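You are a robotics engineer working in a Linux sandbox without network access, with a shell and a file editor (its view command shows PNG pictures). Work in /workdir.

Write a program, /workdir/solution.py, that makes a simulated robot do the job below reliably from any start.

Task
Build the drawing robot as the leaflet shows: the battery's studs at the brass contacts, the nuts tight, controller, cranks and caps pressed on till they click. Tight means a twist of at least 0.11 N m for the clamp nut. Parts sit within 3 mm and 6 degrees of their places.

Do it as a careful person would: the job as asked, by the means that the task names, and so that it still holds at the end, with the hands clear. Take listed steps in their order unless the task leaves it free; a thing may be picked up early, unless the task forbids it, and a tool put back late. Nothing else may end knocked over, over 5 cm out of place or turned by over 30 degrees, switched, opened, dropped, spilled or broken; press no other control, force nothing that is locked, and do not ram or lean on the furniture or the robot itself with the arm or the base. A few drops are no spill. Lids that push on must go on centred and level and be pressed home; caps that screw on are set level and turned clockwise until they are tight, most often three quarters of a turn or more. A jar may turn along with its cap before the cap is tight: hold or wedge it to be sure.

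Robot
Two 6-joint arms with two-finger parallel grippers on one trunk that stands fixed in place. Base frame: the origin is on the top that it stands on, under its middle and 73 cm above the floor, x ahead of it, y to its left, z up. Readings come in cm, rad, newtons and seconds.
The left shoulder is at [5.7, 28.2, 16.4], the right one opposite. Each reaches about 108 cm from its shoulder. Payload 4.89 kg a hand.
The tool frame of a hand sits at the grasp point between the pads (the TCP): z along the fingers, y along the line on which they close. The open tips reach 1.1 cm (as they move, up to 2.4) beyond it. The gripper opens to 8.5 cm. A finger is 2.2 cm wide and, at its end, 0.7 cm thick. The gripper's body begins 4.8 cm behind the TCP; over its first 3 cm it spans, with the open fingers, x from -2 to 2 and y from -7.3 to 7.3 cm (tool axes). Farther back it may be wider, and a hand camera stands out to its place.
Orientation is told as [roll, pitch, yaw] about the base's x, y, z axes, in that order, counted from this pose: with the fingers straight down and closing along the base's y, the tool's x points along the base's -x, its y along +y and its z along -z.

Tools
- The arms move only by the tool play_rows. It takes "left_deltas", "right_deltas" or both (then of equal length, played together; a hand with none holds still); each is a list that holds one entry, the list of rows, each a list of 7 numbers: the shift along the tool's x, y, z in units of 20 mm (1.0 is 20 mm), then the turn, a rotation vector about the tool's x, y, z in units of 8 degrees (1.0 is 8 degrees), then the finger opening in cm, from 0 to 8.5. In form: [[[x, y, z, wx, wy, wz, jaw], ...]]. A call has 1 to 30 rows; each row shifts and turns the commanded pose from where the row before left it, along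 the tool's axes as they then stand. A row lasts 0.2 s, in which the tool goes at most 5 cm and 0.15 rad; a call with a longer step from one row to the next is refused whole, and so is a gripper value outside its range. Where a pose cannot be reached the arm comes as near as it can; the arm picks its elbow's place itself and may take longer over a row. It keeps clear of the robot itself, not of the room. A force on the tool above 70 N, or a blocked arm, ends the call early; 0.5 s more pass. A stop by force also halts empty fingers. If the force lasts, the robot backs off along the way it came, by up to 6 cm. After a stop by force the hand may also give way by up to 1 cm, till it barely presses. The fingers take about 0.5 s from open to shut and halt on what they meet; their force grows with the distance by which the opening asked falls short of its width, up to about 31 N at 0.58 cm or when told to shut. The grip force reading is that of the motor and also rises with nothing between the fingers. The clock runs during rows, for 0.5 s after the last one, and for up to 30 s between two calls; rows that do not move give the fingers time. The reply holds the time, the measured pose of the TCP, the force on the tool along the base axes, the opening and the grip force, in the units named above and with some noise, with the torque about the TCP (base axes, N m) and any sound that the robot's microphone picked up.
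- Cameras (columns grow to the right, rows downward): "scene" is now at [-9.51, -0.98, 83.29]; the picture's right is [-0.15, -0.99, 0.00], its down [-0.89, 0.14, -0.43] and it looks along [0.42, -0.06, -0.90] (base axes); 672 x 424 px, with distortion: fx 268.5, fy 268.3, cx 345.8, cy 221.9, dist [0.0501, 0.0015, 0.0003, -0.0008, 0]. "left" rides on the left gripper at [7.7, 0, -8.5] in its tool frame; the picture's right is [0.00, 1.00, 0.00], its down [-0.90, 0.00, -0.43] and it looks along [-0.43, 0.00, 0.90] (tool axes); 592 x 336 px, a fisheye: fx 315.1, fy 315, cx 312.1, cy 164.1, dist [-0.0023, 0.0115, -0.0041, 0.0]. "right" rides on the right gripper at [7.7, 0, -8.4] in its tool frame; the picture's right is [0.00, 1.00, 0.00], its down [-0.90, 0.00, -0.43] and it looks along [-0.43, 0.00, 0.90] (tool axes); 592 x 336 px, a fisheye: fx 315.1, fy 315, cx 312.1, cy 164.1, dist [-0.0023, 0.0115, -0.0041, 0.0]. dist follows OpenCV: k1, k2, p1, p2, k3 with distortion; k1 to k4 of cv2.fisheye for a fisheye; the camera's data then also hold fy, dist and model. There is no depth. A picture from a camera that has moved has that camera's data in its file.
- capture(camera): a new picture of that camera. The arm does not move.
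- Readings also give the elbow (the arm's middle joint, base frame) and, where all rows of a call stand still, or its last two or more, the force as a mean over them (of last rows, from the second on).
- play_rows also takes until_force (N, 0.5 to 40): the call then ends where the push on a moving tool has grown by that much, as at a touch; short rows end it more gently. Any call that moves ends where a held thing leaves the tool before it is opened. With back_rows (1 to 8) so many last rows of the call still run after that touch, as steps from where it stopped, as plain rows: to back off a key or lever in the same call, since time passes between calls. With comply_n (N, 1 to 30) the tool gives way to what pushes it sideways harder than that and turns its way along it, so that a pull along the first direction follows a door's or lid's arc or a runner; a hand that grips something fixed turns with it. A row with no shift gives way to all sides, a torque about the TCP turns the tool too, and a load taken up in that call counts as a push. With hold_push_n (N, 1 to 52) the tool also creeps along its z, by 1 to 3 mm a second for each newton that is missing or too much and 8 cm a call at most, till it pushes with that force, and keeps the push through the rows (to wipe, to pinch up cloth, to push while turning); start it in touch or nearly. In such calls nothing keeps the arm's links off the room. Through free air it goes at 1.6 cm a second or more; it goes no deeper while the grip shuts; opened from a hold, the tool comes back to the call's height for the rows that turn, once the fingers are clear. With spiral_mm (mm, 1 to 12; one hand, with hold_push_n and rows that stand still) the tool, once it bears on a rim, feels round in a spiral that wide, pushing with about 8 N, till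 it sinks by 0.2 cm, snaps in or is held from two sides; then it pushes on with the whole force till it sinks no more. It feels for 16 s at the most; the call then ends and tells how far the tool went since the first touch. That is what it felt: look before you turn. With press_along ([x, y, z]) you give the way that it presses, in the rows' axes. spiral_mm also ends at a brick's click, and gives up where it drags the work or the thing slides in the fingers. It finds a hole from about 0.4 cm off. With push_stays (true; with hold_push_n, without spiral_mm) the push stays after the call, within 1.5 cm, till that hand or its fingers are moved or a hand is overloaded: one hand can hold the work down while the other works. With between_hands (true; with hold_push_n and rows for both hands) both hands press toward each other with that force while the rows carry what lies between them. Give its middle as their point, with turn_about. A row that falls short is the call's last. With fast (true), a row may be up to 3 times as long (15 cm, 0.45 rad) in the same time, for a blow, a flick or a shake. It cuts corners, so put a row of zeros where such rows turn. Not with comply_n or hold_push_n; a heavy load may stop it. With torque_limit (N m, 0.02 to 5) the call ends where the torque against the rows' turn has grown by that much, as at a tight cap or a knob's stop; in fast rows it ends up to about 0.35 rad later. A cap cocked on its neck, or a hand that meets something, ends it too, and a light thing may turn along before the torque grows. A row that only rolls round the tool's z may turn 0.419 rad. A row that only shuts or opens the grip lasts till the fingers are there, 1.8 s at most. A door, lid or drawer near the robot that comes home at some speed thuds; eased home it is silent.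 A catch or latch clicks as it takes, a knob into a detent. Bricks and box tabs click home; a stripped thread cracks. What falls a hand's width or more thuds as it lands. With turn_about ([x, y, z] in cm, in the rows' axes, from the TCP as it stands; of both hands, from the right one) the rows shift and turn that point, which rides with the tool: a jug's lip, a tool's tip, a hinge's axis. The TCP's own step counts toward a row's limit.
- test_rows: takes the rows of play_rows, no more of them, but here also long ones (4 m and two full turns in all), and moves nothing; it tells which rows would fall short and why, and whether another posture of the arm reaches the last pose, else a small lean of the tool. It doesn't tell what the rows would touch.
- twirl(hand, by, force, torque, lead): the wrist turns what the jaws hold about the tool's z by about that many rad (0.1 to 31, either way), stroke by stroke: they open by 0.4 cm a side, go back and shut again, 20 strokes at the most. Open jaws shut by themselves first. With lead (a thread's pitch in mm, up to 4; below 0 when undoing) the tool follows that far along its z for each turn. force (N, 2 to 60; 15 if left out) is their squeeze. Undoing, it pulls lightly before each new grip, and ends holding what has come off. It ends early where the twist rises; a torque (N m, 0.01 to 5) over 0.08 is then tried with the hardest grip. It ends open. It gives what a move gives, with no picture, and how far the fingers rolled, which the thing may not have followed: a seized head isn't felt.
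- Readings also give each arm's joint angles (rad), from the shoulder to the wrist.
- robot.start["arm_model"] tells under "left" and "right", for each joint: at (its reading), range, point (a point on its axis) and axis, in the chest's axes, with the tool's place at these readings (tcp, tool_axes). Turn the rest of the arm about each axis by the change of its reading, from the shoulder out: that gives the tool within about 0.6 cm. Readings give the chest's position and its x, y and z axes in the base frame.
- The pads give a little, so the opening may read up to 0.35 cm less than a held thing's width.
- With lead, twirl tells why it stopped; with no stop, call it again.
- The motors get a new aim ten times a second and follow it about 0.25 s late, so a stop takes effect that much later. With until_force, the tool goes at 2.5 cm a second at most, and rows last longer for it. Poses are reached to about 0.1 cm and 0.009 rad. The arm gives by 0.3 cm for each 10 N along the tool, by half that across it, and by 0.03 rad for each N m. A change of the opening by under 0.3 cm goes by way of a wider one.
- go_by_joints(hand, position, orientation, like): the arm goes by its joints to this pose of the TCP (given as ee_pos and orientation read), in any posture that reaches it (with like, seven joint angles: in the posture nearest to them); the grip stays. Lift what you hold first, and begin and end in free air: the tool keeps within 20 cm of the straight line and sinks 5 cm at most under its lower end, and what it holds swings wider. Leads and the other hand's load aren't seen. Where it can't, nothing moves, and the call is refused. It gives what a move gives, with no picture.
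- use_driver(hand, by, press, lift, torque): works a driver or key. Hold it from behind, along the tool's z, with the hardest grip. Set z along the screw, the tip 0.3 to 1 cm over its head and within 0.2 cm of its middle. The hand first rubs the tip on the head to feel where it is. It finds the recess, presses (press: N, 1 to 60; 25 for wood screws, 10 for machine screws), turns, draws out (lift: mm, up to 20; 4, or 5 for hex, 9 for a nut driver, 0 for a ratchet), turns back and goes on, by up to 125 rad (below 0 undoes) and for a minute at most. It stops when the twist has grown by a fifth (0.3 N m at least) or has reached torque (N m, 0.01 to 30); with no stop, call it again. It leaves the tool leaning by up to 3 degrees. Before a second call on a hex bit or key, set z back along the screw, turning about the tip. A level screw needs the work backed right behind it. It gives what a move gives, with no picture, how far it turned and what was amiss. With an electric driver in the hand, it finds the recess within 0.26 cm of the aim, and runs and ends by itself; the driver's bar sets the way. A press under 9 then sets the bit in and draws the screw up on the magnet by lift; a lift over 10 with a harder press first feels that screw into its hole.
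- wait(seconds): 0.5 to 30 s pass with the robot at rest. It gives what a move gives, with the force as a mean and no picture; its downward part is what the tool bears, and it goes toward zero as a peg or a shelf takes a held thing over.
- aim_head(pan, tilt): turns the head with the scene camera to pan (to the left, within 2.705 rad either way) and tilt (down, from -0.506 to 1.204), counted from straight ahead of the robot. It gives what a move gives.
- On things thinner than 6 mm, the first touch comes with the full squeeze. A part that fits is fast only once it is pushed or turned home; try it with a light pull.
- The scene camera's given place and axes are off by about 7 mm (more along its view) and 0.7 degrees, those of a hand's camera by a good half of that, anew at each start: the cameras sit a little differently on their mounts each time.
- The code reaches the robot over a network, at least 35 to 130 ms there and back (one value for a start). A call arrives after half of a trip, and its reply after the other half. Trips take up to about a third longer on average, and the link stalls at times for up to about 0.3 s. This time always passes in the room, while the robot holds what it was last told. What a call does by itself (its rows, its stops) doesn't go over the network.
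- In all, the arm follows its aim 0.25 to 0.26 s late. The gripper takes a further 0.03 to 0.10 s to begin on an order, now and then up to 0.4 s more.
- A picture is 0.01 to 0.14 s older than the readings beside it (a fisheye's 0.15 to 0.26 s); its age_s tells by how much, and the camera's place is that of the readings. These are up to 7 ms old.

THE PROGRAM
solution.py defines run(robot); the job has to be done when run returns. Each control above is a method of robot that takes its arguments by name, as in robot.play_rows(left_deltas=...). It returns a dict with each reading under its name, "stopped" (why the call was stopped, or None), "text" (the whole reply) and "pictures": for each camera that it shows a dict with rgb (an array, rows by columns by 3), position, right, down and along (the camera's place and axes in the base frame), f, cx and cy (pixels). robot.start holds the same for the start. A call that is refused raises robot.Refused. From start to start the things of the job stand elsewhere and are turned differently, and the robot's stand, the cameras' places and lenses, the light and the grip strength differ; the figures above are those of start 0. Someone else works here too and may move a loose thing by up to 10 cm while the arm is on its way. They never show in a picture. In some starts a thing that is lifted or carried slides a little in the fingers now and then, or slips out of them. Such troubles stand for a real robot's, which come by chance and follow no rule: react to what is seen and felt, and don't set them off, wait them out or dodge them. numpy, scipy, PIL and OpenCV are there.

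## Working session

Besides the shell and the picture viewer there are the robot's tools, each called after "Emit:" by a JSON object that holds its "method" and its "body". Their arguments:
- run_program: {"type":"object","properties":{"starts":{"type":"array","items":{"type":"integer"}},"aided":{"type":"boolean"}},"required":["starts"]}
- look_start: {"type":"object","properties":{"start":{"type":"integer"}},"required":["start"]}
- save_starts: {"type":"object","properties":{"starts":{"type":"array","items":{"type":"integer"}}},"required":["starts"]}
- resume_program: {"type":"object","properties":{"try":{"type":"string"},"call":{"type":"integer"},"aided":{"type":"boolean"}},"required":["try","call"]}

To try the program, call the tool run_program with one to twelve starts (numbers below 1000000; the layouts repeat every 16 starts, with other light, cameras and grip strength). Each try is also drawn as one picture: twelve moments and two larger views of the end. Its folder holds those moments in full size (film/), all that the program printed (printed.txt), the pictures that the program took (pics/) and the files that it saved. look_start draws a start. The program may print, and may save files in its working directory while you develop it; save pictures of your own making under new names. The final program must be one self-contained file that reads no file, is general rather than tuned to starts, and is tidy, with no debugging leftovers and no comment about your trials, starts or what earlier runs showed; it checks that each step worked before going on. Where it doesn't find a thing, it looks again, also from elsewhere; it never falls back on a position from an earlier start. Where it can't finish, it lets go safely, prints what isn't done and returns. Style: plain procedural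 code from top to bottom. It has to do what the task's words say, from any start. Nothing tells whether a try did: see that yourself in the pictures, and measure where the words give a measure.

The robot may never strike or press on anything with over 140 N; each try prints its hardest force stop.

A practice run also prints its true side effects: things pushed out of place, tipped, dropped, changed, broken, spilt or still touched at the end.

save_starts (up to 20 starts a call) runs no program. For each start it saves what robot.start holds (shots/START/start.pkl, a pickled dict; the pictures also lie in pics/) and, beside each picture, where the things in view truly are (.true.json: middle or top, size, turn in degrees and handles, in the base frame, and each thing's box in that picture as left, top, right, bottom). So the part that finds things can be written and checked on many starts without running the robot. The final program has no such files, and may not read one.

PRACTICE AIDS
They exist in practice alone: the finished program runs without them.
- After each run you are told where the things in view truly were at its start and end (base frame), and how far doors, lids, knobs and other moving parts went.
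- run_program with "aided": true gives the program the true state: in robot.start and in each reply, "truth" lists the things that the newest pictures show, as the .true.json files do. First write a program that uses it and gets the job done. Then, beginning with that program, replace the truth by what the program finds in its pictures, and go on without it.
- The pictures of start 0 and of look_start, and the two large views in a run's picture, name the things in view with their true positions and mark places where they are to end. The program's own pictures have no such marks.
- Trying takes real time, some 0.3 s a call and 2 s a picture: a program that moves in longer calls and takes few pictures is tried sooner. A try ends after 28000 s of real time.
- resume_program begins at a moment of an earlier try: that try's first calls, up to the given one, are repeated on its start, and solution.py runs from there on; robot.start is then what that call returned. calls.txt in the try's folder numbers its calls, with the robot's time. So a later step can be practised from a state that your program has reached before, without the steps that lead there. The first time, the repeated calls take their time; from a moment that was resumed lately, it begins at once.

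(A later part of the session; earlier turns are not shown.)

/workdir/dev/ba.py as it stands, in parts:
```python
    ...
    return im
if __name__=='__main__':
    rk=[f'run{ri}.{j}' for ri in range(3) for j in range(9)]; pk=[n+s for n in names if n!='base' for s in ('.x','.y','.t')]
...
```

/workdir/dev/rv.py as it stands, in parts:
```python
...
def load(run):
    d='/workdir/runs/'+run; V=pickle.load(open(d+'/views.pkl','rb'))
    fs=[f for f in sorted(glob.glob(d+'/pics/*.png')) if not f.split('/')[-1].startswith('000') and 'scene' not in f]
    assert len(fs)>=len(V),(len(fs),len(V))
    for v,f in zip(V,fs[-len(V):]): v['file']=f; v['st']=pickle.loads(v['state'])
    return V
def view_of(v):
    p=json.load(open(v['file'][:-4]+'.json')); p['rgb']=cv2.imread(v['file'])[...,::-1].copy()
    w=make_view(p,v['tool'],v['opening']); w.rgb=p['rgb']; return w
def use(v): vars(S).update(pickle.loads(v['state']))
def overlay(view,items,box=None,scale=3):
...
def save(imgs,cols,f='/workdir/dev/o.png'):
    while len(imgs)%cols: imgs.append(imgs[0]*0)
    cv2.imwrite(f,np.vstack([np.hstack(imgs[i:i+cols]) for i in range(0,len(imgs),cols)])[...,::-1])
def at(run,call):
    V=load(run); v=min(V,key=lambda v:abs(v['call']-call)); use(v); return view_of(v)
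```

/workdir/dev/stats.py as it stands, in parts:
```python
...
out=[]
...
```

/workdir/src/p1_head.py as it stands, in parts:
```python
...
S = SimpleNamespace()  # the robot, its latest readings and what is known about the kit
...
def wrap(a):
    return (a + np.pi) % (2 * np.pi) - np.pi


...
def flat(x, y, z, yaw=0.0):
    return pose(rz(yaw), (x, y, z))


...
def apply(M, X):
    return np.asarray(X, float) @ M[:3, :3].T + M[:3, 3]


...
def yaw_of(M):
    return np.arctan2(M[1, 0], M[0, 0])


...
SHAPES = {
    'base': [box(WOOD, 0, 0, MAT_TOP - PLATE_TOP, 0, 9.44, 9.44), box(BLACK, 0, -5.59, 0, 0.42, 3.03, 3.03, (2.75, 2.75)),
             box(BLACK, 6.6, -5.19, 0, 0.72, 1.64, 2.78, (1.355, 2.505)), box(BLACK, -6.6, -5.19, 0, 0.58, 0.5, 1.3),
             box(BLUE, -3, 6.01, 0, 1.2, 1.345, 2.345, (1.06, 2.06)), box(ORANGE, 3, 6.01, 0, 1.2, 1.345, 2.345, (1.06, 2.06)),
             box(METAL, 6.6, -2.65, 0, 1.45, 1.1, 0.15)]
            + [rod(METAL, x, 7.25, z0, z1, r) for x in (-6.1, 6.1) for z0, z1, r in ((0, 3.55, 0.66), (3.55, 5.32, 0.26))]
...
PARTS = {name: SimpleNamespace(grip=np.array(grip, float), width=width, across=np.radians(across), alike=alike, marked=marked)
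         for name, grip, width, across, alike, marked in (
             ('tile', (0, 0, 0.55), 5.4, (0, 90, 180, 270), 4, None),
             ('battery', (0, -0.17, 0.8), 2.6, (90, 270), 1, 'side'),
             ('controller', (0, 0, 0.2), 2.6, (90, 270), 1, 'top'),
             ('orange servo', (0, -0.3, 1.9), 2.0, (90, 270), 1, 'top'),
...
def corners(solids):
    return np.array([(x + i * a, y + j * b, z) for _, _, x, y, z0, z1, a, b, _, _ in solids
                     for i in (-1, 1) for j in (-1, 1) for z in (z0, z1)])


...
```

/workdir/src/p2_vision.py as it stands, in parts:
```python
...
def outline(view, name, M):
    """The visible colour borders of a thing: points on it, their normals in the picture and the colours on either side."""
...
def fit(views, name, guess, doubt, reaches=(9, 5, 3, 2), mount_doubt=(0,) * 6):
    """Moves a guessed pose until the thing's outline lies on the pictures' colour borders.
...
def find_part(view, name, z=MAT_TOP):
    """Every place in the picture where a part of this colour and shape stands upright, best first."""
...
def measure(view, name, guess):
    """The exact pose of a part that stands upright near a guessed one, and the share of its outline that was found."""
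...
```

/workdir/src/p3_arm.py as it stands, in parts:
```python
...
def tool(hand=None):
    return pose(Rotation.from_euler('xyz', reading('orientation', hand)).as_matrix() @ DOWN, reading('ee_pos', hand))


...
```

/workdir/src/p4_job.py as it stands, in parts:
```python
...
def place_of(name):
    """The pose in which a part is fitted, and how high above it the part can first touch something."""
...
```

```bash
cd /workdir; cat src/p4_job.py
```

```text
# ---------------------------------------------------------------- getting to know the kit

def set_base(M):
    S.world['base'], S.world['mat'] = M, shifted(M, (MAT_TOP - PLATE_TOP) * UP)


def locate_kit():
    """Finds the base in the head camera's picture, and looks about if it is not in it."""
    pan, tilt = S.reply['head pan, tilt']
    picture = S.reply['pictures']['scene']
    for d_pan, d_tilt in ((0, 0), (0, -0.12), (-0.2, 0), (0.2, 0)):
        if d_pan or d_tilt:
            S.robot.aim_head(pan=pan + d_pan, tilt=tilt + d_tilt)
            picture = S.robot.capture(camera='scene')['pictures']['scene']
        M = find_base(make_view(picture), (45, 0), 45)
        if M is not None:
            return set_base(M)
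    raise RuntimeError('the base plate is not in sight')


def choose_arm():
    """The arm in front of the leaflet works; the other one folds its hand out of the way."""
    model = S.reply['arm_model']['right']
    S.foot, S.limits = np.add(model['point'][0], S.reply['chest position']), np.array(model['range'])[JOINTS]
    S.hand, idle = sorted(('left', 'right'), key=lambda hand: apply(inv(S.world['base']) @ mirror(hand), S.foot)[1])
    start = joints(idle)
    ends = [arm_at(idle, start + (FOLDED - start) * t)[1] for t in np.linspace(0, 1, 11)]
    play([M for A, B in zip(ends, ends[1:]) for M in line(A, B)], idle)
    head_post = np.c_[np.linspace((0, 0, 0), (-8, 0, 80), 17), np.full(17, 3.5)]
    S.rest_of_robot = np.vstack([arm_balls(idle, joints(idle)), head_post])


def fit_base(views, guess):
    for _ in range(2):
        guess, share = fit(views, 'base', guess, (1, 1, 0, 0, 0, 0.05), (14, 8, 5, 3, 2), (0.4,) * 3 + (0.01,) * 3)
        set_base(guess)
    note('calib', share, guess[:2, 3], np.degrees(yaw_of(guess)), S.mount[:3, 3], rotvec(S.mount[:3, :3]))  #D
    return share


def calibrate():
    """Looks at the base from all round and from both ends of the mat, to learn its exact pose and how the camera
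    sits on the hand. Returns the pictures of the mat's ends."""
    views, centre = [], S.world['base'][:3, 3]
    outward = np.degrees(np.arctan2(*(centre - apply(mirror(S.hand), S.foot))[1::-1]))
    sweep = np.array([-135, -70, 0, 70, 135]) * (1 if S.hand == 'left' else -1) * (1 if joints()[5] > 0 else -1)
    for bearing in outward + sweep:
        view = look_at(centre, 21, (70,), (bearing,)) or look_at(centre, 23, (70,), (bearing - 25, bearing + 25))
        guess = view and (S.world['base'] if views else find_base(view, centre[:2], 4))
        if guess is not None:
            views.append(view)
            fit_base(views, guess)
    ends = [view for point in survey_points()[:2] for view in [look_at(point, 33) or look_at(point, 26)] if view]
    if len(views) < 3 or fit_base(views + ends, S.world['base']) < 0.5:
        raise RuntimeError('the base plate could not be measured')
    return ends


def survey_points():
    near_side = np.sign(apply(inv(S.world['mat']), tool()[:3, 3])[0])
    spots = [(24, -1), (-24, -1), (-14, 0), (-28, -8), (-28, 7), (14, 0), (28, 7), (28, -8), (0, -10)]
    return [apply(S.world['mat'], (x * near_side, y, 0)) for x, y in spots]


def spot_parts(views, names):
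    """Enters the best match for each of these parts into the world, the large parts first."""
    for name in sorted(names, key=lambda name: -np.ptp(corners(SHAPES[name]), axis=0).max()):
        found = [f for view in views for f in find_part(view, name) if f[0] > 1.05]
        if found:
            S.world[name] = max(found, key=lambda f: f[0])[1]
            note('spot', name, [round(float(f[0]), 2) for f in found], in_kit(S.world[name]))  #D


def survey(names, first=()):
    """Looks over the mat, spot by spot, until these parts are found."""
    for point in list(first) + survey_points():
        missing = [name for name in names if name not in S.world]
        if not missing:
            return
        view = look_at(point, 33) or look_at(point, 26)
        if view is not None:
            spot_parts([view], missing)


# ---------------------------------------------------------------- where each part belongs

def pin(colour):
    """The foot of a crank's pin."""
    return apply(S.world[f'{colour} crank'], (CRANK, 0, 1.0))


def place_of(name):
    """The pose in which a part is fitted, and how high above it the part can first touch something."""
    base, colour = S.world['base'], name.split()[0]
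    side = 1 if colour in ('orange', 'second') else -1
    if name in ('tile', 'battery', 'controller', 'bar'):
        x, y, z, lead = {'tile': (0, -5.59, 0, 0.45), 'battery': (6.6, -5.19, 0, 1.45),
                         'controller': (-6.6, -5.19, 0, 0.6), 'bar': (0, 7.25, 3.62, 1.72)}[name]
        return base @ flat(x, y, z), lead
    if 'servo' in name:
        return base @ flat(3 * side, 6.01, 0), 1.2
    if 'nut' in name:
        return base @ flat(6.1 * side, 7.25, 4.62), 0.72
    if 'crank' in name:
        shaft = apply(inv(base) @ S.world[f'{colour} servo'], (0, -1, 4.0))
        return base @ flat(*shaft, np.radians(-90 + 65 * side)), 0.85
    if name == 'spacer':
        return flat(*pin('orange')), 2.9
    if name == 'carriage':
        a, b = pin('blue'), pin('orange')
        half = (b - a)[:2] / 2
        middle = a[:2] + half + np.array([half[1], -half[0]]) * np.sqrt(LINK ** 2 / (half @ half) - 1)
        return flat(*middle, PLATE_TOP + 1.2), 0.1
    if 'link' in name:
        eye, neck = pin(colour) + UP * (colour == 'orange'), S.world['carriage'][:3, 3]
        way = (neck - eye)[:2]
        return flat(*(neck[:2] - way * LINK / norm(way)), eye[2], np.arctan2(way[1], way[0])), 2.3
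    if name == 'pen':
        return flat(*S.world['carriage'][:3, 3]), 6.0
    return flat(*(pin(colour) + UP * (2 if colour == 'orange' else 1))), 0.7


def turns_of(name):
    """The turns about the vertical that leave a part the same."""
    count = PARTS[name].alike or 24
    return wrap(np.arange(count) * 2 * np.pi / count)


def placings(name, G):
    """The poses in which a part, gripped at pose G, can be put in its place, best first."""
    part, (goal, lead), options = PARTS[name], place_of(name), []
    for turn in turns_of(name):
        P = goal @ flat(0, 0, 0, turn)
        q = joints_for(P @ inv(G))
        if q is not None and abs(q[5]) < 2.85:
            space = room(apply(P @ inv(G), hand_points(part.width + 0.2)), [name])
            cost = 2 * abs(turn) if part.alike else 0.3 * np.abs(q - joints()).max()
            options += [(cost + 3 * max(0, 1 - space), P)] * bool(space > 0.03)
    for _, P in sorted(options, key=lambda o: o[0]):
        if all(reachable(shifted(P @ inv(G), UP * z)) is not None for z in (0, lead + 7)):
            yield P


# ---------------------------------------------------------------- picking up

def held_pose():
    return tool() @ S.grip


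def holding():
    """Whether the part is still between the fingers."""
    if S.held and reading('opening') < PARTS[S.held].width - 0.5:
        note('!!!! LOST', S.held, reading('opening'), in_kit(held_pose()))  #D
        S.last_seen, S.held = held_pose()[:3, 3], None
    return S.held is not None


def grasps(name, P):
    """Ways to grip a part at pose P, best first: the tool's pose, and whether the part can be fitted with that grip."""
    part, options = PARTS[name], []
    opening = min(part.width + 1.6, 8.5)
    leans = [(0, 0)] + [(s * a, 0) for a in (7, 12, 18, 25, 33) for s in (-1, 1)]
    leans += [(0, s * a) for a in (6, 9, 13, 20) for s in (-1, 1) if part.alike]
    for yaw in yaw_of(P) + (part.across if part.alike else turns_of(name)):
        for pitch, roll in np.radians(leans):
            R = rz(yaw) @ DOWN @ ry(pitch) @ rx(roll)
            low = UP * (1.1 * abs(np.sin(pitch)) + (opening / 2 + 0.7) * abs(np.sin(roll)) * 0.8)
            M = pose(R, apply(P, part.grip) + low - R[:, 2] * finger_reach(part.width))
            q = joints_for(shifted(M, UP * (CARRY - MAT_TOP)))
            if q is not None:
                cost = 8 * abs(pitch) + 8 * abs(roll) + 5 * bool(roll) + 0.2 * np.abs(q - joints()).max() + 3 * max(0, 0.45 - q[2])
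                options.append((cost, M, not roll, False))
    while options:
        options.sort(key=lambda o: -o[0])
        cost, M, direct, checked = options.pop()
        if checked:
            yield M, direct
        elif reachable(M) is not None and reachable(shifted(M, UP * (CARRY - MAT_TOP))) is not None:
            points = apply(M, hand_points(opening))
            space = room(points, [name, 'mat'])
            if space > 0.15 and points[20:, 2].min() > MAT_TOP + 0.3:
                fits = direct and next(placings(name, inv(M) @ P), None) is not None
                options.append((cost + 2 * max(0, 1.5 - space) + 5 * (direct and not fits), M, fits, True))


def squared(name, G):
    """A part's pose in the tool's frame after the pads have centred it and turned it to lie flat on them."""
    part = PARTS[name]
    point, R = apply(G, part.grip), G[:3, :3]
    if part.alike:
        k = np.abs(R[1, :2]).argmax()
        R = R @ rz(np.arctan(R[1, 1] / R[1, 0]) if k == 0 else -np.arctan(R[1, 0] / R[1, 1]))
    return pose(R, point * [1, 0, 1] - R @ part.grip)


def measure_grip():
    """Measures how the part sits between the fingers. Returns whether it was seen there."""
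    view, name = look(), S.held
    P = view.tool @ S.grip
    M, share = fit([view], name, P, (0.3, 0.3, 0.01, 0.002, 0.002, 0.02 * (PARTS[name].alike > 0)))
    F, share2 = fit([view], name, P, (0.3, 0.3, 0.3, 0.05, 0.05, 0.02 * (PARTS[name].alike > 0)))  #D
    d, f = inv(P) @ M, inv(P) @ F  #D
    note('grip', '%.2f' % share, (S.grip[:3, :3] @ d[:3, 3]).round(2), 'free %.2f' % share2, (S.grip[:3, :3] @ f[:3, 3]).round(2), (S.grip[:3, :3] @ rotvec(f[:3, :3])).round(2), truth_gap(name, M))  #D
    if share > 0.4:
        S.grip = inv(view.tool) @ M
    return share > 0.3 or len(outline(view, name, P)[0]) < 20


def pick(name):
    """Takes a part from where it lies. Returns whether it can be fitted with the grip that it has."""
    part = PARTS[name]
    opening = min(part.width + 1.6, 8.5)
    for _ in range(8):
        survey([name], [S.last_seen] if S.last_seen is not None else [])
        if name not in S.world:
            raise RuntimeError(f'the {name} was not found')
        known = S.world[name]
        S.last_seen = known[:3, 3]
        for M, direct in islice(grasps(name, known), 80):
            if travel(shifted(M, UP * max(3, CARRY - known[2, 3])), min(opening + 1, 8.5), [shifted(M, -0.3 * UP)]):
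                break
        else:
            raise RuntimeError(f'the {name} lies where the hand cannot grip it')
        note('grasp', name, direct, 'lean %.0f' % np.degrees(np.arccos(-M[2, 2])), 'dir %.0f' % np.degrees(yaw_of(inv(S.world['base']) @ M)))  #D
        view = look()
        P, share = measure(view, name, known)
        note('measured', share, in_kit(P), truth_gap(name, P))  #D
        if share < 0.45 or gap(P, known) > 0.6 or abs(wrap(yaw_of(P) - yaw_of(known))) > 0.1:
            del S.world[name]
            spot_parts([view], [name])
            continue
        S.world[name], S.jaw, M = P, opening, P @ inv(known) @ M
        if not descend_to(M):
            note('!!!! blocked', tool()[2, 3] - M[2, 3])  #D
            continue
        settle(M, (0, 0, 2), 0.15)
        set_jaw(0)
        note('closed', reading('opening'), reading('grip_force'), reading('contact_force'))  #D
        if -0.45 < reading('opening') - part.width < 0.25:
            S.held, S.grip = name, squared(name, inv(tool()) @ S.world.pop(name))
            if measure_grip():
                if name == 'pen':
                    S.world['pen stand'] = P
                return direct
            S.held, S.world[name] = None, P
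        set_jaw(opening)
    raise RuntimeError(f'the {name} could not be gripped')


def let_go():
    S.world[S.held], S.held = held_pose(), None
    set_jaw(reading('opening') + 0.6)
    play(line(tool(), raised(shifted(tool(), 3 * UP), S.jaw)))


def set_down(name):
    """Lays the held part on a free spot of the mat, from which it can be gripped straight."""
    body = edge_points(SHAPES[name], UP + 30, 1.0)[0]
    middle = pose(p=-body.mean(0) * [1, 1, 0])
    yaw = yaw_of(inv(S.world['mat']) @ held_pose())
    spots = [S.world['mat'] @ flat(x, y, 0, yaw + turn) @ middle for turn in np.radians((0, 30, -30, 90, -90))
             for x in (-27, -22, -17, 17, 22, 27) for y in (-8, -4, 0, 4, 8)]
    for P in sorted(spots, key=lambda P: abs(norm(apply(mirror(S.hand), S.foot)[:2] - P[:2, 3]) - 55) + 9 * abs(wrap(yaw_of(P) - yaw_of(held_pose())))):
        M = P @ inv(S.grip)
        if room(apply(P, body), ['mat']) > 3 and room(apply(M, hand_points(8.5)), ['mat']) > 1 and reachable(M) is not None:
            if travel(raised(M, reading('opening')), None, [M]):
                lower(tool()[2, 3] - M[2, 3] + 0.5, 3)
                S.last_seen = P[:3, 3]
                let_go()
                S.world[name] = P
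                return
            if not holding():
                return
    raise RuntimeError(f'there is no free spot for the {name}')


# ---------------------------------------------------------------- fitting

def height_over(goal):
    return held_pose()[2, 3] - goal[2, 3]


def feel_for_hole(force):
    """Lets the robot feel round for the hole and push the part in. Returns whether it sank or is held from the sides."""
    play([tool()] * 2, hold_push_n=force, spiral_mm=4, press_along=[float(v) for v in -tool()[2, :3]])
    return any(word in S.reply['text'] for word in ('it sank', 'snap', 'click'))


def drop_in(goal, lead):
    """For parts that only have to slide into a frame or onto a pin."""
    lower(lead + 0.9, 3)
    status('touch', goal)  #D
    if height_over(goal) < 0.15:
        return True
    found = feel_for_hole(8)
    status('felt', goal)  #D
    if height_over(goal) > 0.15:
        lower(height_over(goal) + 0.3, 6, 0.25)
    return height_over(goal) < (max(0.2, min(0.45, lead - 0.3)) if found else 0.15)


def press_on(goal, lead):
    """For parts that click."""
    S.heard = ''
    lower(lead + 0.9, 3, 0.25)
    status('touch', goal)  #D
    for push in (lambda: lower(lead + 0.9, 11, 0.15), lambda: feel_for_hole(25), lambda: lower(lead + 1.5, 32, 0.15)):
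        if 'snap' in S.heard:
            break
        push()
        status('pushed', goal)  #D
    if 'snap' not in S.heard:
        return False
    lower(lead + 0.6, 6, 0.2)
    status('home', goal)  #D
    return True


def screw_on(goal, lead):
    """Sets a nut on its stud and turns it until it is tight."""
    lower(lead + 0.9, 3, 0.25)
    status('touch', goal)  #D
    found = feel_for_hole(6)
    status('felt', goal)  #D
    if not found:
        return False
    turned = 0.0
    for _ in range(3):
        S.reply = S.robot.twirl(hand=S.hand, by=24.0, force=15, torque=0.25, lead=0.8)
        status('twirl', goal)  #D
        turned += float(S.reply['fingers rolled'])
        if 'twist' in S.reply['text'] or 'too hard' in S.reply['text']:
            break
    note('turned', turned)  #D
    return True


def hop_in(over, under, point):
    """Moves the held part from just over a peg or hole onto it; while it lands on the rim, tries again a little aside.

    point, in the tool's frame, is the spot of the part that has to find the peg or hole."""
    ring = [r * np.array([np.cos(a), np.sin(a), 0]) for r, n in ((0, 2), (0.13, 6), (0.26, 10)) for a in np.arange(n) * 2.4]
    for miss in ring:
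        settle(shifted(over, miss), point, 0.06)
        start = tool()
        touched = play(line(start, under @ inv(over) @ start, step=0.15), until_force=2.5)
        note('  hop', miss.round(2), touched, (apply(tool(), point) - apply(under, point)).round(2), reading('contact_force'), reading('wrist_torque'))  #D
        if not holding():
            return False
        if not touched or (apply(tool(), point) - apply(under, point))[2] < 0.15:
            return True
        play(line(tool(), start))
    return False


def slide_down(goal):
    """Slides a part that is on its peg or in its hole down to its seat."""
    play(line(tool(), shifted(tool(), -UP * (height_over(goal) + 0.3)), step=0.3), until_force=4, comply_n=2)
    status('down', goal)  #D
    return height_over(goal) < 0.3


def thread_on(goal, lead):
    """For the spacer and the pen, which have little play."""
    over = shifted(goal, UP * (lead + 0.35)) @ inv(S.grip)
    return hop_in(over, shifted(over, -UP * (2.0 if S.held == 'pen' else 1.0)), S.grip[:3, 3]) and slide_down(goal)


def press_cap_on(goal, lead):
    over = shifted(goal, UP * (lead + 0.35)) @ inv(S.grip)
    S.heard = ''
    if not hop_in(over, shifted(over, -0.85 * UP), S.grip[:3, 3]):
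        return False
    lower(height_over(goal) + 0.6, 10, 0.15)
    status('pushed', goal)  #D
    return True


def press_home(name):
    """Presses a part that has not clicked yet with the tips of the shut fingers."""
    solid, P = SHAPES[name][0], place_of(name)[0]
    top = apply(P, (0, 0, solid[5]))
    R = tool()[:3, :3]
    M = pose(R, top + 0.9 * UP - R[:, 2] * finger_reach(0.6))
    S.jaw = 0.6
    play(line(tool(), shifted(M, 1.5 * UP)) + [shifted(M, 1.5 * UP)] * 2)
    for force in (12, 20):
        if 'snap' not in S.heard:
            lower(tool()[2, 3] - M[2, 3] + 2, force, 0.2)
            note('   thumb', force, (tool()[:3, 3] - M[:3, 3]).round(2) + 0.9 * UP, reading('contact_force'))  #D
    play(line(tool(), raised(shifted(tool(), 3 * UP), S.jaw)))
    return 'snap' in S.heard


def hang_link(goal, lead):
    """Tilts the link to put its large eye on the loose carriage first, and then its small eye on the pin."""
    pin_top, neck_top = goal[2, 3] + 1.9, S.world['carriage'][2, 3] + 6
    to_large_eye, foot = pose(p=(LINK, 0, 0)), pin(S.held.split()[0])
    large, small = apply(S.grip, (LINK, 0, 0)), S.grip[:3, 3]

    def tilted(z_large, z_small):
        eye = shifted(goal @ to_large_eye, UP * (z_large - goal[2, 3]))
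        return eye @ pose(ry((z_small - z_large) / LINK)) @ inv(to_large_eye) @ inv(S.grip)

    if not hop_in(tilted(neck_top + 0.4, pin_top + 1.1), tilted(neck_top - 0.5, pin_top + 0.25), large):
        return False
    way = (apply(tool(), large) - foot)[:2]
    aim = pose(p=foot) @ flat(0, 0, 0, wrap(np.arctan2(way[1], way[0]) - yaw_of(goal))) @ pose(p=-foot)
    over, under = tilted(neck_top - 0.5, pin_top + 0.25), tilted(neck_top - 0.65, pin_top - 0.5)
    over, under = (aim @ shifted(M, (foot - apply(M, small)) * [1, 1, 0]) for M in (over, under))
    if not hop_in(over, under, small):
        return False
    P = held_pose()
    play(line(tool(), flat(*P[:2, 3], goal[2, 3] + 0.4, yaw_of(P)) @ inv(S.grip), step=0.15), until_force=4)
    status('level', goal)  #D
    lower(height_over(goal) + 0.3, 4, 0.25)
    status('down', goal)  #D
    return True


def fit_part(name):
    """Carries the held part to its place and fits it. Returns whether it went home."""
    lead = place_of(name)[1]
    for goal in islice(placings(name, S.grip), 8):
        M = goal @ inv(S.grip)
        if travel(raised(shifted(M, UP * (lead + 1.2)), PARTS[name].width), None, [M]) or not holding():
            break
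    else:
        raise RuntimeError(f'the {name} cannot be brought to its place')
    checkpoint(name + ' over')  #D
    method = {'nut': screw_on, 'link': hang_link, 'pen': thread_on, 'spacer': thread_on, 'cap': press_cap_on,
              'controller': press_on, 'crank': press_on}.get(name.split()[-1], drop_in)
    for turn in (0, 0.012, -0.012):
        if not holding() or not measure_grip():
            return False
        M = shifted(goal @ flat(0, 0, 0, turn * (method is not hang_link)) @ inv(S.grip), UP * (lead + 0.35))
        if method is not hang_link:
            descend_to(M)
            settle(M, S.grip[:3, 3], 0.07)
        if method(goal, lead):
            return holding()
        note('!!!! not home')  #D
        play(line(tool(), shifted(M, 0.9 * UP)))
    return False


def check_part(name):
    """Looks whether a part that was let go is in its place, and notes where exactly."""
    goal, was, views = place_of(name)[0], S.world[name], []
    guess = flat(*was[:2, 3], goal[2, 3], yaw_of(was))
    S.jaw = 5
    play([tool()] * 2)
    for bearings in (None, (0, 15, -15, 180), (90, 75, 105, 270)):
        view = look_at(guess[:3, 3] + 2 * UP, 17, (58,), np.degrees(yaw_of(tool())) + np.array(bearings) + 45) if bearings else look()
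        views += [view] if view else []
        M, share = fit(views, name, guess, (0.3, 0.3, 0, 0, 0, 0.05 * (PARTS[name].alike > 0)))
        note('placed', name, '%.2f' % share, in_kit(M), 'goal', in_kit(goal), truth_gap(name, M))  #D
        if name in ('carriage', 'blue link'):
            S.world['carriage'], seen = fit(views, 'carriage', S.world['carriage'], (0.3, 0.3, 0, 0, 0, 0))
            note('  carriage', '%.2f' % seen, in_kit(S.world['carriage']), truth_gap('carriage', S.world['carriage']))  #D
        S.world[name] = M if name.split()[-1] in ('crank', 'carriage', 'link') else flat(*goal[:3, 3], yaw_of(goal))
        if share > 0.55 and name not in ('carriage', 'blue link'):
            break
    return share > 0.35 and gap(M, goal) < 0.45


def mount_part(name):
    for _ in range(5):
        direct = pick(name)
        if direct and fit_part(name):
            let_go()
            if 'cap' in name and 'snap' not in S.heard and not press_home(name):
                raise RuntimeError(f'the {name} did not click')
            if check_part(name):
                return
            raise RuntimeError(f'the {name} is not in its place')
        if holding():
            set_down(name)
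    raise RuntimeError(f'the {name} could not be fitted')


def run(robot):
    S.robot, S.reply, S.mount, S.world, S.done = robot, robot.start, np.eye(4), {}, []
    S.hand, S.held, S.jaw, S.heard, S.last_seen = None, None, 8.5, '', None
    resumed = dev_begin()  #D
    if 'main_experiment' in globals(): return main_experiment()  #D
    try:
        if not resumed:  #D
            locate_kit()
            choose_arm()
            spot_parts(calibrate(), PARTS)
            survey(PARTS)
        for name in PARTS:
            if name in S.done: continue  #D
            checkpoint(name)  #D
            mount_part(name)
            S.done.append(name)
            if name == STOP_AFTER: break  #D
    except (RuntimeError, robot.Refused) as trouble:
        print('Stopped:', trouble)
    dev_end()  #D
```

```bash
cd /workdir; cat src/p5_dev.py; cat dev/rv.py; cat dev/lg; cat src/exp2.py; ls runs; ls runs/016_start6 | head -20; du -sh runs; df -h . | tail -1; cat dev/t33.py
```

```text
# ---- DEV
import pickle, base64
np.set_printoptions(precision=3, suppress=True, linewidth=200)
D = SimpleNamespace(calls=0, views=[], truth=None, log=open('log.txt', 'w'))
def note(*a):
    a = [round(float(x), 3) if isinstance(x, (float, np.floating)) else x for x in a]
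    print('%d %.0fs' % (D.calls, S.reply['time_s']), *a, file=D.log, flush=True)
def in_kit(M):
    K = inv(S.world['base']) @ M
    return np.r_[K[:3, 3], np.degrees(yaw_of(K))].round(2)
def state():
    return {k: v for k, v in vars(S).items() if k not in ('robot', 'reply', 'heard')}
def logview(view):
    D.views.append(dict(call=D.calls, tool=view.tool, opening=view.opening, state=pickle.dumps(state()), truth=D.truth, time=S.reply['time_s']))
    pickle.dump(D.views, open('views.pkl', 'wb'))
def checkpoint(tag):
    note('== CHECKPOINT', tag)
    pickle.dump(state(), open('cp_%d.pkl' % D.calls, 'wb'))
PLAIN = ('time_s', 'left', 'right', 'chest', 'head')
class Counting:
    def __init__(self, robot): self.r = robot; self.Refused = robot.Refused; self.start = robot.start
    def __getattr__(self, k):
        f = getattr(self.r, k)
        def call(**kw):
            r = f(**kw); D.calls += 1
            if r.get('truth'): D.truth = r['truth']
            extra = [l for l in r['text'].split('\n') if l and not l.startswith(PLAIN) and 'changed by as much' not in l and not l.startswith('truth')]
            if extra and k not in ('capture', 'test_rows'): note('   TEXT', k, ' | '.join(extra)[:400])
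            return r
        return call
def dev_begin():
    S.robot = Counting(S.robot)
    if RESUME is None: return False
    D.calls = RESUME[0]
    vars(S).update(pickle.loads(base64.b64decode(RESUME[1])))
    return True
def status(tag, goal):
    d = inv(goal) @ held_pose()
    note('  ', tag, 'off', d[:3, 3].round(2), 'F', reading('contact_force'), 'T', reading('wrist_torque'), 'jaw', reading('opening'))
TRUTH_NAMES = {'tile': 'drawing tile', 'battery': 'block battery', 'controller': 'plotter controller', 'bar': 'servo bar', 'first nut': 'clamp nut', 'second nut': 'clamp nut',
               'spacer': 'elbow spacer', 'carriage': 'pen carriage', 'pen': 'plotter pen', 'orange cap': 'orange elbow cap', 'blue cap': 'blue elbow cap'}
def truth_gap(name, M):
    if not D.truth: return ''
    body = corners(SHAPES[name]); c = apply(M, (body.min(0) + body.max(0)) / 2)
    ts = [t for t in D.truth if t['name'] == TRUTH_NAMES.get(name, name)]
    if not ts: return 'T-'
    t = min(ts, key=lambda t: norm(c - t['centre']))
    return 'T%s y%.0f t%s' % (np.round(t['centre'] - c, 1), t['yaw'], t['tilt'])
def dev_end():
    note('END', S.done)
    if D.truth:
        try:
            look_at(S.world['base'][:3, 3], 28)
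            for t in D.truth: note('FINAL', t['name'], apply(inv(S.world['base']), t['centre']).round(2), round(t['yaw'] - np.degrees(yaw_of(S.world['base']))), 'tilt', t['tilt'])
        except Exception as e: note('final look failed', e)
import sys,pickle,glob,os,time,json
exec(''.join(open('/workdir/src/'+f).read() for f in ('p1_head.py','p2_vision.py','p3_arm.py','p4_job.py')))
np.set_printoptions(precision=3,suppress=True,linewidth=200)
def note(*a): pass
def load(run):
    d='/workdir/runs/'+run; V=pickle.load(open(d+'/views.pkl','rb'))
    fs=[f for f in sorted(glob.glob(d+'/pics/*.png')) if not f.split('/')[-1].startswith('000') and 'scene' not in f]
    assert len(fs)>=len(V),(len(fs),len(V))
    for v,f in zip(V,fs[-len(V):]): v['file']=f; v['st']=pickle.loads(v['state'])
    return V
def view_of(v):
    p=json.load(open(v['file'][:-4]+'.json')); p['rgb']=cv2.imread(v['file'])[...,::-1].copy()
    w=make_view(p,v['tool'],v['opening']); w.rgb=p['rgb']; return w
def use(v): vars(S).update(pickle.loads(v['state']))
def overlay(view,items,box=None,scale=3):
    img=cv2.resize(view.rgb,None,fx=scale,fy=scale,interpolation=cv2.INTER_CUBIC); al=[]
    for name,M in items:
        X,n,s=outline(view,name,M); uv=pixels(view,apply(inv(camera(view))@M,X)); al.append(uv)
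        for u in uv: cv2.circle(img,tuple(np.rint((u+.5)*scale-.5).astype(int)),1,(255,0,255),-1)
    if box:
        uv=np.vstack(al); c=((uv.min(0)+uv.max(0))/2 if len(uv) else np.array([300,170]))*scale
        img=cv2.getRectSubPix(img,box,tuple(map(float,c)))
    return img
def save(imgs,cols,f='/workdir/dev/o.png'):
    while len(imgs)%cols: imgs.append(imgs[0]*0)
    cv2.imwrite(f,np.vstack([np.hstack(imgs[i:i+cols]) for i in range(0,len(imgs),cols)])[...,::-1])
def at(run,call):
    V=load(run); v=min(V,key=lambda v:abs(v['call']-call)); use(v); return view_of(v)
#!/bin/bash
# lg run from to
awk -v a=$2 -v b=$3 '$1>=a && $1<=b && !/TEST|FINAL/' /workdir/runs/$1/log.txt | sed 's/; the commanded pose is now the measured one//; s/play_rows //; s/the right tool went since the first touch/went/; s/the left tool went since the first touch/went/; s/stopped in row//' | tr -s ' ' | cut -c1-${4:-150}
def status(tag, goal):
    d = inv(goal) @ held_pose()
    note('  ', tag, 'off', d[:3, 3].round(2), 'F', reading('contact_force'), 'T', reading('wrist_torque'), 'jaw', reading('opening'), 'q5', joints()[5])
def tr(name):
    look()
    note('TRUTH', [(t['centre'], t['yaw'], t['tilt'], t['foot_top_z']) for t in D.truth if t['name'] == name and t['centre'][2] > 4])
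def main_experiment():
    goal, lead = place_of(S.held)
    status('over', goal); tr('clamp nut')
    lower(1.5, 3); status('touch', goal)
    play([tool()] * 2, hold_push_n=6, spiral_mm=3); status('spiral', goal); tr('clamp nut')
    for k in range(6):
        n = int((2.9 - joints()[5]) / 0.4)
        T = tool()
        play([T @ flat(0, 0, 0, 0.4 * (i + 1)) for i in range(min(n, 6))], hold_push_n=4, torque_limit=0.08); status('roll %d' % min(n, 6), goal); tr('clamp nut')
        if S.reply['stopped']: break
        set_jaw(3.2); T = tool()
        play([T @ flat(0, 0, 0, -0.4 * (i + 1)) for i in range(6)]); set_jaw(0); status('regrip', goal)
    for tq in (0.13, 0.2, 0.3, 0.45, 0.7):
        S.reply = S.robot.twirl(hand=S.hand, by=9.0, force=15, torque=tq, lead=1.0); status('twirl %s' % tq, goal); tr('clamp nut')
002_start1
004_start3
005_start3
006_start0
006_start1
006_start3
007_start0
007_start1
007_start3
008_start1
009_start1
010_start0
010_start1
011_start0
011_start1
011_start3
012_start1
013_start0
014_start0
014_start1
014_start3
015_start0
015_start1
015_start2
015_start3
015_start4
015_start7
016_start10
016_start11
016_start12
016_start13
016_start14
016_start15
016_start17
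016_start33
016_start5
016_start6
016_start8
016_start9
calls.txt
cp_40.pkl
cp_48.pkl
cp_57.pkl
film
film.png
log.txt
pics
printed.txt
solution.py
views.pkl
798M	runs
/dev/vda        252G  2.3G   79G   3% /
from rv import *
# when did things move, and in-hand true offsets
for run in sorted(os.path.basename(d) for d in glob.glob('/workdir/runs/01[56]_*')):
    V=load(run); last={}
    for v in V:
        for t in v['truth'] or []:
            if t['name']=='clamp nut': continue
            c=np.array(t['centre']); k=t['name']
            if k in last and norm(c-last[k][0])>0.8 and c[2]<4.0+2*(k=='plotter pen') and abs(c[2]-last[k][0][2])<0.15 :
                print(run,k,'moved',(c-last[k][0]).round(1),'between calls',last[k][1],v['call'],'done',len(v['st']['done']),'yaw',last[k][2],t['yaw'])
            last[k]=(c,v['call'],t['yaw'])
```

View /workdir/start0/pics/000_scene.png

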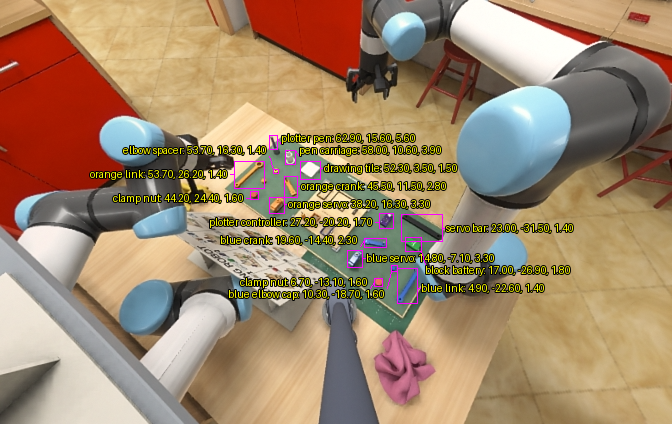

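```bash
cd /workdir/dev; cat > bench.py <<'EOF'
# offline benchmark on recorded views: python3 bench.py kind [glob]
from rv import *
import multiprocessing as mp, re
cv2.setNumThreads(1)
TN={'tile': 'drawing tile', 'battery': 'block battery', 'controller': 'plotter controller', 'bar': 'servo bar', 'first nut': 'clamp nut', 'second nut': 'clamp nut',
               'spacer': 'elbow spacer', 'carriage': 'pen carriage', 'pen': 'plotter pen', 'orange cap': 'orange elbow cap', 'blue cap': 'blue elbow cap'}
def tgap(truth,name,M):
    body=corners(SHAPES[name]); c=apply(M,(body.min(0)+body.max(0))/2)
    ts=[t for t in truth or [] if t['name']==TN.get(name,name)]
    if not ts: return None
    t=min(ts,key=lambda t:norm(c-t['centre']))
    return np.r_[t['centre']-c, np.degrees(wrap(np.radians(t['yaw'])-yaw_of(M)))]
def lines(run):
    return [l.split() for l in open(f'/workdir/runs/{run}/log.txt')]
def job(a):
    kind,run=a; V=load(run); out=[]; L=lines(run); byc={v['call']:v for v in V}
    if kind=='pre':
        name=None; n={}
        for l in L:
            if l[2]=='grasp': name=' '.join(l[3:l.index('lean')-1])
            if l[2]=='measured' and int(l[0]) in byc:
                n[name]=n.get(name,0)+1
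                if n[name]>3: continue
                v=byc[int(l[0])]; use(v); w=view_of(v)
                M,s=measure(w,name,S.world[name]); out.append((run,v['call'],name,s,tgap(v['truth'],name,M),tgap(v['truth'],name,S.world[name])))
    if kind=='held':
        n={}
        for v in V:
            name=v['st']['held']
            if name:
                n[name]=n.get(name,0)+1
                if n[name]>4: continue
                use(v); w=view_of(v); P=w.tool@S.grip
                M,s=fit([w],name,P,(0.3,0.3,0.25,0.002,0.002,0.02*(PARTS[name].alike>0))); out.append((run,v['call'],name,s,tgap(v['truth'],name,M),len(outline(w,name,M)[0])))
    if kind=='placed':
        for l in L:
            if l[2]=='placed' and int(l[0]) in byc:
                name=' '.join(l[3:[i for i,x in enumerate(l) if x[0] in '01'and i>2][0]]); v=byc[int(l[0])]; use(v); w=view_of(v)
                was=S.world[name]; M,s=fit([w],name,flat(*was[:2,3],place_of(name)[0][2,3],yaw_of(was)),(0.3,0.3,0,0,0,0.05*(PARTS[name].alike>0)))
                out.append((run,v['call'],name,s,tgap(v['truth'],name,M),len(outline(w,name,M)[0])))
    if kind=='survey':
        first=[int(l[0]) for l in L if l[2]=='==' ]; first=first[0] if first else 999
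        last=[v for v in V if v['call']>=first]; last=(last or V[-1:])[0]
        for v in [v for v in V if v['call']<first][5:9]:
            use(last); S.world={k:S.world[k] for k in ('base','mat')}; S.held=None; w=view_of(v)
            for name in PARTS:
                if name=='second nut': continue
                out.append((run,v['call'],name,[(sc,tgap(v['truth'],name,M)) for sc,M in find_part(w,name)]))
    return out
if __name__=='__main__':
    kind=sys.argv[1]; runs=sorted(os.path.basename(d) for d in glob.glob('/workdir/runs/'+(sys.argv[2] if len(sys.argv)>2 else '01[56]_*')))
    t=time.time()
    with mp.Pool(2) as p: R=sum(p.map(job,[(kind,r) for r in runs],1),[])
    pickle.dump(R,open(f'bench_{kind}.pkl','wb')); print(len(R),'%.0fs'%(time.time()-t))
    for name in PARTS:
        r=[x for x in R if x[2]==name]
        if not r: continue
        if kind=='survey':
            best={}; false=[]
            for run,call,_,fs in r:
                best.setdefault(run,0)
                for sc,g in fs:
                    if g is None or norm(g[:2])<0.8: best[run]=max(best[run],sc)
                    else: false.append((round(float(sc),2),run[4:],call))
            b=sorted(best.items(),key=lambda x:x[1])
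            print('%-13s'%name,'med %.2f'%np.median([x[1] for x in b]),'low',[(k[9:],round(float(s),2)) for k,s in b[:3]],'false',sorted(false)[::-1][:2])
        else:
            r.sort(key=lambda x:x[3]); g=np.array([x[4] for x in r if x[4] is not None])
            print('%-13s'%name,'n',len(r),'med %.2f'%np.median([x[3] for x in r]),'low',[(x[0][9:],x[1],round(float(x[3]),2)) for x in r[:3]],*(('err',np.median(g[:,:3],0).round(2),np.percentile(np.abs(g[:,:3]-np.median(g[:,:3],0)),90,axis=0).round(2)) if len(g) else ()))
EOF
python3 bench.py pre; python3 bench.py held; python3 bench.py placed
```

```text
312 16s
tile          n 24 med 0.97 low [('11', 62, 0.0), ('12', 59, 0.0), ('14', 62, 0.45)] err [-0.03 -0.01  0.01] [0.28 0.11 0.  ]
battery       n 22 med 0.81 low [('9', 62, 0.62), ('12', 80, 0.68), ('12', 88, 0.71)] err [0.01 0.01 0.1 ] [0.14 0.08 0.  ]
controller    n 16 med 0.88 low [('0', 89, 0.85), ('15', 70, 0.85), ('33', 83, 0.86)] err [-0.01 -0.01 -0.05] [0.09 0.09 0.  ]
orange servo  n 16 med 0.77 low [('15', 88, 0.63), ('2', 100, 0.66), ('5', 102, 0.68)] err [0.03 0.01 0.  ] [0.11 0.11 0.  ]
blue servo    n 17 med 0.64 low [('4', 114, 0.52), ('9', 112, 0.56), ('0', 125, 0.58)] err [-0.04 -0.01  0.  ] [0.12 0.1  0.  ]
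bar           n 17 med 0.81 low [('3', 137, 0.64), ('15', 123, 0.69), ('5', 140, 0.71)] err [ 0.02 -0.01  0.  ] [0.07 0.1  0.  ]
first nut     n 16 med 0.75 low [('12', 185, 0.55), ('10', 163, 0.68), ('1', 129, 0.71)] err [-0.02 -0.    0.02] [0.13 0.07 0.  ]
second nut    n 17 med 0.74 low [('7', 175, 0.67), ('33', 172, 0.69), ('0', 185, 0.72)] err [-0.01 -0.02  0.02] [0.06 0.07 0.  ]
orange crank  n 16 med 0.78 low [('1', 169, 0.65), ('8', 193, 0.66), ('2', 196, 0.7)] err [-0.18 -0.05 -0.05] [0.11 0.09 0.  ]
blue crank    n 18 med 0.58 low [('5', 215, 0.44), ('0', 225, 0.44), ('9', 218, 0.47)] err [-0.02  0.19 -0.05] [0.1  0.16 0.  ]
spacer        n 22 med 0.77 low [('12', 277, 0.13), ('4', 228, 0.69), ('8', 231, 0.71)] err [0.01 0.02 0.  ] [0.1  0.12 0.  ]
carriage      n 25 med 0.99 low [('8', 257, 0.0), ('7', 282, 0.93), ('9', 251, 0.96)] err [-0.05 -0.02  0.02] [0.17 0.08 0.  ]
blue link     n 25 med 0.47 low [('33', 291, 0.31), ('5', 323, 0.34), ('33', 285, 0.36)] err [0.   0.02 0.  ] [0.09 0.07 0.  ]
orange link   n 17 med 0.74 low [('9', 338, 0.5), ('3', 317, 0.62), ('13', 361, 0.64)] err [-0.    0.05  0.  ] [0.1  0.09 0.  ]
pen           n 12 med 0.63 low [('3', 350, 0.47), ('17', 315, 0.48), ('1', 299, 0.52)] err [-0.01  0.08 -0.  ] [0.1  0.13 0.  ]
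orange cap    n 13 med 0.86 low [('9', 379, 0.84), ('3', 411, 0.85), ('15', 372, 0.85)]
blue cap      n 19 med 0.86 low [('5', 434, 0.77), ('1', 352, 0.81), ('1', 337, 0.82)] err [0.   0.02 0.15] [0.09 0.1  0.  ]
546 25s
tile          n 37 med 0.71 low [('14', 69, 0.48), ('14', 66, 0.49), ('5', 53, 0.55)] err [0.02 0.07 0.05] [0.53 0.47 0.77]
battery       n 35 med 0.87 low [('6', 67, 0.1), ('12', 92, 0.53), ('1', 46, 0.76)] err [ 0.01 -0.03  0.02] [0.14 0.13 0.18]
controller    n 32 med 0.86 low [('0', 95, 0.76), ('8', 88, 0.79), ('8', 85, 0.79)] err [ 0.01 -0.03 -0.  ] [0.09 0.11 0.06]
orange servo  n 32 med 0.73 low [('1', 86, 0.38), ('33', 106, 0.42), ('15', 95, 0.44)] err [ 0.1  -0.12  0.15] [0.16 0.24 0.11]
blue servo    n 32 med 0.87 low [('9', 116, 0.73), ('15', 107, 0.77), ('5', 124, 0.78)] err [ 0.08 -0.1   0.16] [0.11 0.25 0.19]
bar           n 33 med 0.89 low [('5', 144, 0.57), ('13', 125, 0.59), ('4', 139, 0.63)] err [-0.05  0.01 -0.15] [0.06 0.1  0.18]
first nut     n 32 med 0.80 low [('7', 157, 0.42), ('8', 154, 0.53), ('12', 190, 0.56)] err [-0.2  -0.07  0.23] [0.15 0.23 0.2 ]
second nut    n 34 med 0.82 low [('0', 188, 0.24), ('10', 191, 0.49), ('17', 169, 0.71)] err [-0.17 -0.12  0.16] [0.16 0.15 0.17]
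orange crank  n 32 med 0.90 low [('2', 199, 0.66), ('0', 210, 0.71), ('9', 205, 0.74)] err [-0.17 -0.   -0.05] [0.09 0.17 0.08]
blue crank    n 32 med 0.92 low [('2', 218, 0.55), ('3', 218, 0.59), ('0', 228, 0.61)] err [-0.01  0.21 -0.07] [0.16 0.23 0.06]
spacer        n 36 med 0.97 low [('0', 246, 0.81), ('15', 227, 0.84), ('4', 232, 0.89)] err [-0.02 -0.04  0.08] [0.15 0.2  0.11]
carriage      n 40 med 0.79 low [('13', 274, 0.02), ('11', 314, 0.04), ('7', 274, 0.06)] err [-0.02  0.    0.  ] [0.14 0.11 0.1 ]
blue link     n 28 med 0.80 low [('1', 249, 0.38), ('9', 295, 0.38), ('0', 302, 0.39)] err [ 0.01 -0.01 -0.02] [0.08 0.06 0.06]
orange link   n 29 med 0.75 low [('9', 341, 0.41), ('13', 365, 0.54), ('13', 353, 0.58)] err [ 0.04  0.03 -0.03] [0.1  0.09 0.05]
pen           n 24 med 0.63 low [('3', 356, 0.47), ('3', 353, 0.54), ('1', 303, 0.56)] err [-0.    0.15  0.05] [0.27 0.18 0.36]
orange cap    n 26 med 0.93 low [('17', 338, 0.0), ('5', 401, 0.54), ('9', 382, 0.76)]
blue cap      n 32 med 0.78 low [('1', 344, 0.0), ('3', 446, 0.0), ('3', 460, 0.0)] err [-0.04  0.05  0.17] [0.13 0.13 0.1 ]
322 16s
tile          n 18 med 0.89 low [('8', 59, 0.68), ('2', 58, 0.73), ('9', 59, 0.76)] err [-0.04  0.05  0.03] [0.23 0.22 0.  ]
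battery       n 16 med 0.91 low [('9', 76, 0.84), ('0', 86, 0.85), ('1', 58, 0.87)] err [ 0.02 -0.04  0.12] [0.1 0.1 0. ]
controller    n 16 med 0.94 low [('5', 99, 0.85), ('1', 77, 0.86), ('2', 97, 0.89)] err [ 0.02 -0.01 -0.03] [0.08 0.11 0.  ]
orange servo  n 17 med 0.93 low [('2', 115, 0.46), ('1', 93, 0.6), ('33', 114, 0.63)] err [-0.04 -0.    0.02] [0.13 0.13 0.  ]
blue servo    n 16 med 0.89 low [('4', 130, 0.55), ('12', 162, 0.58), ('10', 131, 0.59)] err [-0.02  0.    0.02] [0.13 0.14 0.  ]
bar           n 16 med 0.92 low [('33', 149, 0.81), ('5', 155, 0.85), ('2', 153, 0.87)] err [-0.03  0.    0.11] [0.08 0.09 0.  ]
first nut     n 16 med 0.73 low [('33', 169, 0.59), ('17', 159, 0.66), ('3', 171, 0.69)] err [-0.03 -0.05  0.02] [0.09 0.1  0.  ]
second nut    n 17 med 0.68 low [('15', 173, 0.54), ('7', 195, 0.58), ('1', 166, 0.61)] err [-0.05 -0.05  0.02] [0.07 0.13 0.  ]
orange crank  n 16 med 0.94 low [('1', 185, 0.68), ('17', 197, 0.77), ('15', 192, 0.78)] err [-0.24  0.    0.07] [0.15 0.18 0.  ]
blue crank    n 16 med 0.97 low [('2', 229, 0.87), ('10', 243, 0.9), ('7', 231, 0.9)] err [-0.02  0.17  0.07] [0.21 0.15 0.  ]
spacer        n 16 med 0.93 low [('7', 250, 0.81), ('13', 245, 0.87), ('4', 248, 0.88)] err [-0.01  0.    0.02] [0.12 0.08 0.  ]
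carriage      n 45 med 0.80 low [('0', 287, 0.02), ('8', 276, 0.04), ('2', 267, 0.09)] err [-0.01 -0.03  0.04] [0.15 0.08 0.  ]
blue link     n 42 med 0.95 low [('2', 310, 0.85), ('13', 347, 0.86), ('12', 389, 0.86)] err [-0.02 -0.02  0.02] [0.11 0.09 0.  ]
orange link   n 12 med 0.89 low [('17', 309, 0.84), ('15', 352, 0.86), ('2', 335, 0.86)] err [0.05 0.06 0.03] [0.08 0.06 0.  ]
pen           n 17 med 0.58 low [('9', 370, 0.47), ('13', 416, 0.48), ('3', 363, 0.48)] err [0.04 0.07 0.02] [0.18 0.17 0.  ]
orange cap    n 12 med 0.92 low [('17', 345, 0.55), ('7', 454, 0.79), ('8', 416, 0.82)]
blue cap      n 14 med 0.90 low [('3', 501, 0.0), ('9', 412, 0.0), ('9', 415, 0.0)] err [0.02 0.03 0.16] [0.1  0.11 0.  ]
```

```bash
cd /workdir/dev; python3 bench.py survey; ./lg 016_start6 36 70 200
```

```text
1056 78s
tile          med 1.68 low [('1', 0.0), ('17', 0.0), ('33', 0.0)] false []
battery       med 1.61 low [('13', 0.0), ('17', 1.37), ('1', 1.42)] false []
controller    med 1.04 low [('0', 0.0), ('7', 0.0), ('12', 0.0)] false []
orange servo  med 1.79 low [('1', 0.0), ('11', 1.66), ('9', 1.75)] false [(1.37, 'start5', 28), (1.35, 'start0', 19)]
blue servo    med 1.69 low [('13', 0.0), ('9', 1.57), ('0', 1.62)] false [(1.24, 'start12', 25), (1.14, 'start6', 25)]
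bar           med 1.80 low [('13', 0.0), ('14', 0.0), ('17', 0.0)] false []
first nut     med 1.74 low [('1', 1.67), ('13', 1.7), ('9', 1.7)] false []
orange crank  med 1.73 low [('1', 0.0), ('12', 1.54), ('11', 1.66)] false [(1.44, 'start4', 19), (1.4, 'start3', 19)]
blue crank    med 1.44 low [('13', 0.0), ('9', 1.32), ('15', 1.33)] false [(1.32, 'start6', 22), (1.32, 'start10', 22)]
spacer        med 1.48 low [('1', 0.0), ('10', 0.0), ('12', 0.0)] false [(1.38, 'start11', 30), (1.35, 'start12', 19)]
carriage      med 1.75 low [('1', 0.0), ('8', 1.71), ('11', 1.71)] false [(0.84, 'start11', 22)]
blue link     med 0.00 low [('0', 0.0), ('2', 0.0), ('4', 0.0)] false []
orange link   med 1.59 low [('1', 0.0), ('11', 0.0), ('12', 0.0)] false []
pen           med 1.54 low [('1', 0.0), ('11', 0.0), ('14', 1.28)] false []
orange cap    med 1.72 low [('1', 0.0), ('11', 0.8), ('12', 1.2)] false []
blue cap      med 1.47 low [('13', 0.0), ('17', 1.38), ('1', 1.38)] false []
40 49s spot blue link [1.72] [-34.59 11.02 -0.88 -90.05]
40 49s == CHECKPOINT tile
42 52s grasp tile True lean 0 dir 89
43 52s measured 1.0 [ 17.47 -10.07 -0.88 -0.08] T[-0.1 0.1 0. ] y45 t0
45 58s closed 5.42 20.7 [0.0, 1.0, 0.1]
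46 58s grip 1.00 [ 0.08 -0.06 0. ] free 1.00 [ 0.11 -0.05 -0.01] [-0.01 0.02 -0. ] T[0. 0. 0.] y45 t0
48 60s == CHECKPOINT tile over
49 60s grip 0.56 [-0.18 -0.01 -0. ] free 0.73 [-0.19 0. -0.22] [0.01 0.12 0.02] T[-0.1 0.2 0. ] y45 t0
52 65s touch off [-0.01 -0.05 0.41] F [0.4, -0.1, -0.8] T [-0.04, 0.02, -0.03] jaw 5.42
53 65s TEXT went: [0.11, -0.12, -0.21] | 2 (right hand): it sank and bears again, or is held from two sides
53 72s felt off [ 0.02 -0.28 0.04] F [-0.6, 1.1, 1.4] T [-0.02, 0.02, 0.02] jaw 5.42
57 75s placed tile 0.76 [ 0.05 -5.68 0. -0.05] goal [ 0. -5.59 0. -0. ] T[-0.1 0. 0. ] y45 t0
57 75s == CHECKPOINT battery
60 78s grasp battery True lean 12 dir 5
61 78s measured 0.913 [-29.05 -6.44 -0.88 90.53] T[0.1 0.1 0.1] y135 t0
63 84s closed 2.59 20.3 [-0.3, -0.8, 0.5]
64 84s grip 0.81 [-0.08 0.12 0.02] free 0.88 [-0.01 0.12 -0.08] [-0.01 0.01 -0.02] T[0. 0.2 0.1] y135 t0
64 84s END ['tile']
```

```bash
cd /workdir/dev; cat > t40.py <<'EOF'
from rv import *
imgs=[]
for run,call,name in (('016_start33',291,'blue link'),('016_start5',323,'blue link'),('015_start0',225,'blue crank'),('016_start11',314,'carriage'),('016_start13',274,'carriage'),('015_start0',287,'carriage'),('015_start3',446,'blue cap'),('016_start17',338,'orange cap'),('015_start3',350,'pen')):
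    w=at(run,call); M=w.tool@S.grip if S.held else S.world[name]
    if not S.held and name!='carriage': M=measure(w,name,M)[0]
    imgs.append(overlay(w,[(name,M)],(500,360),2))
save(imgs,3)
EOF
python3 t40.py
```

```text
(no output)
```

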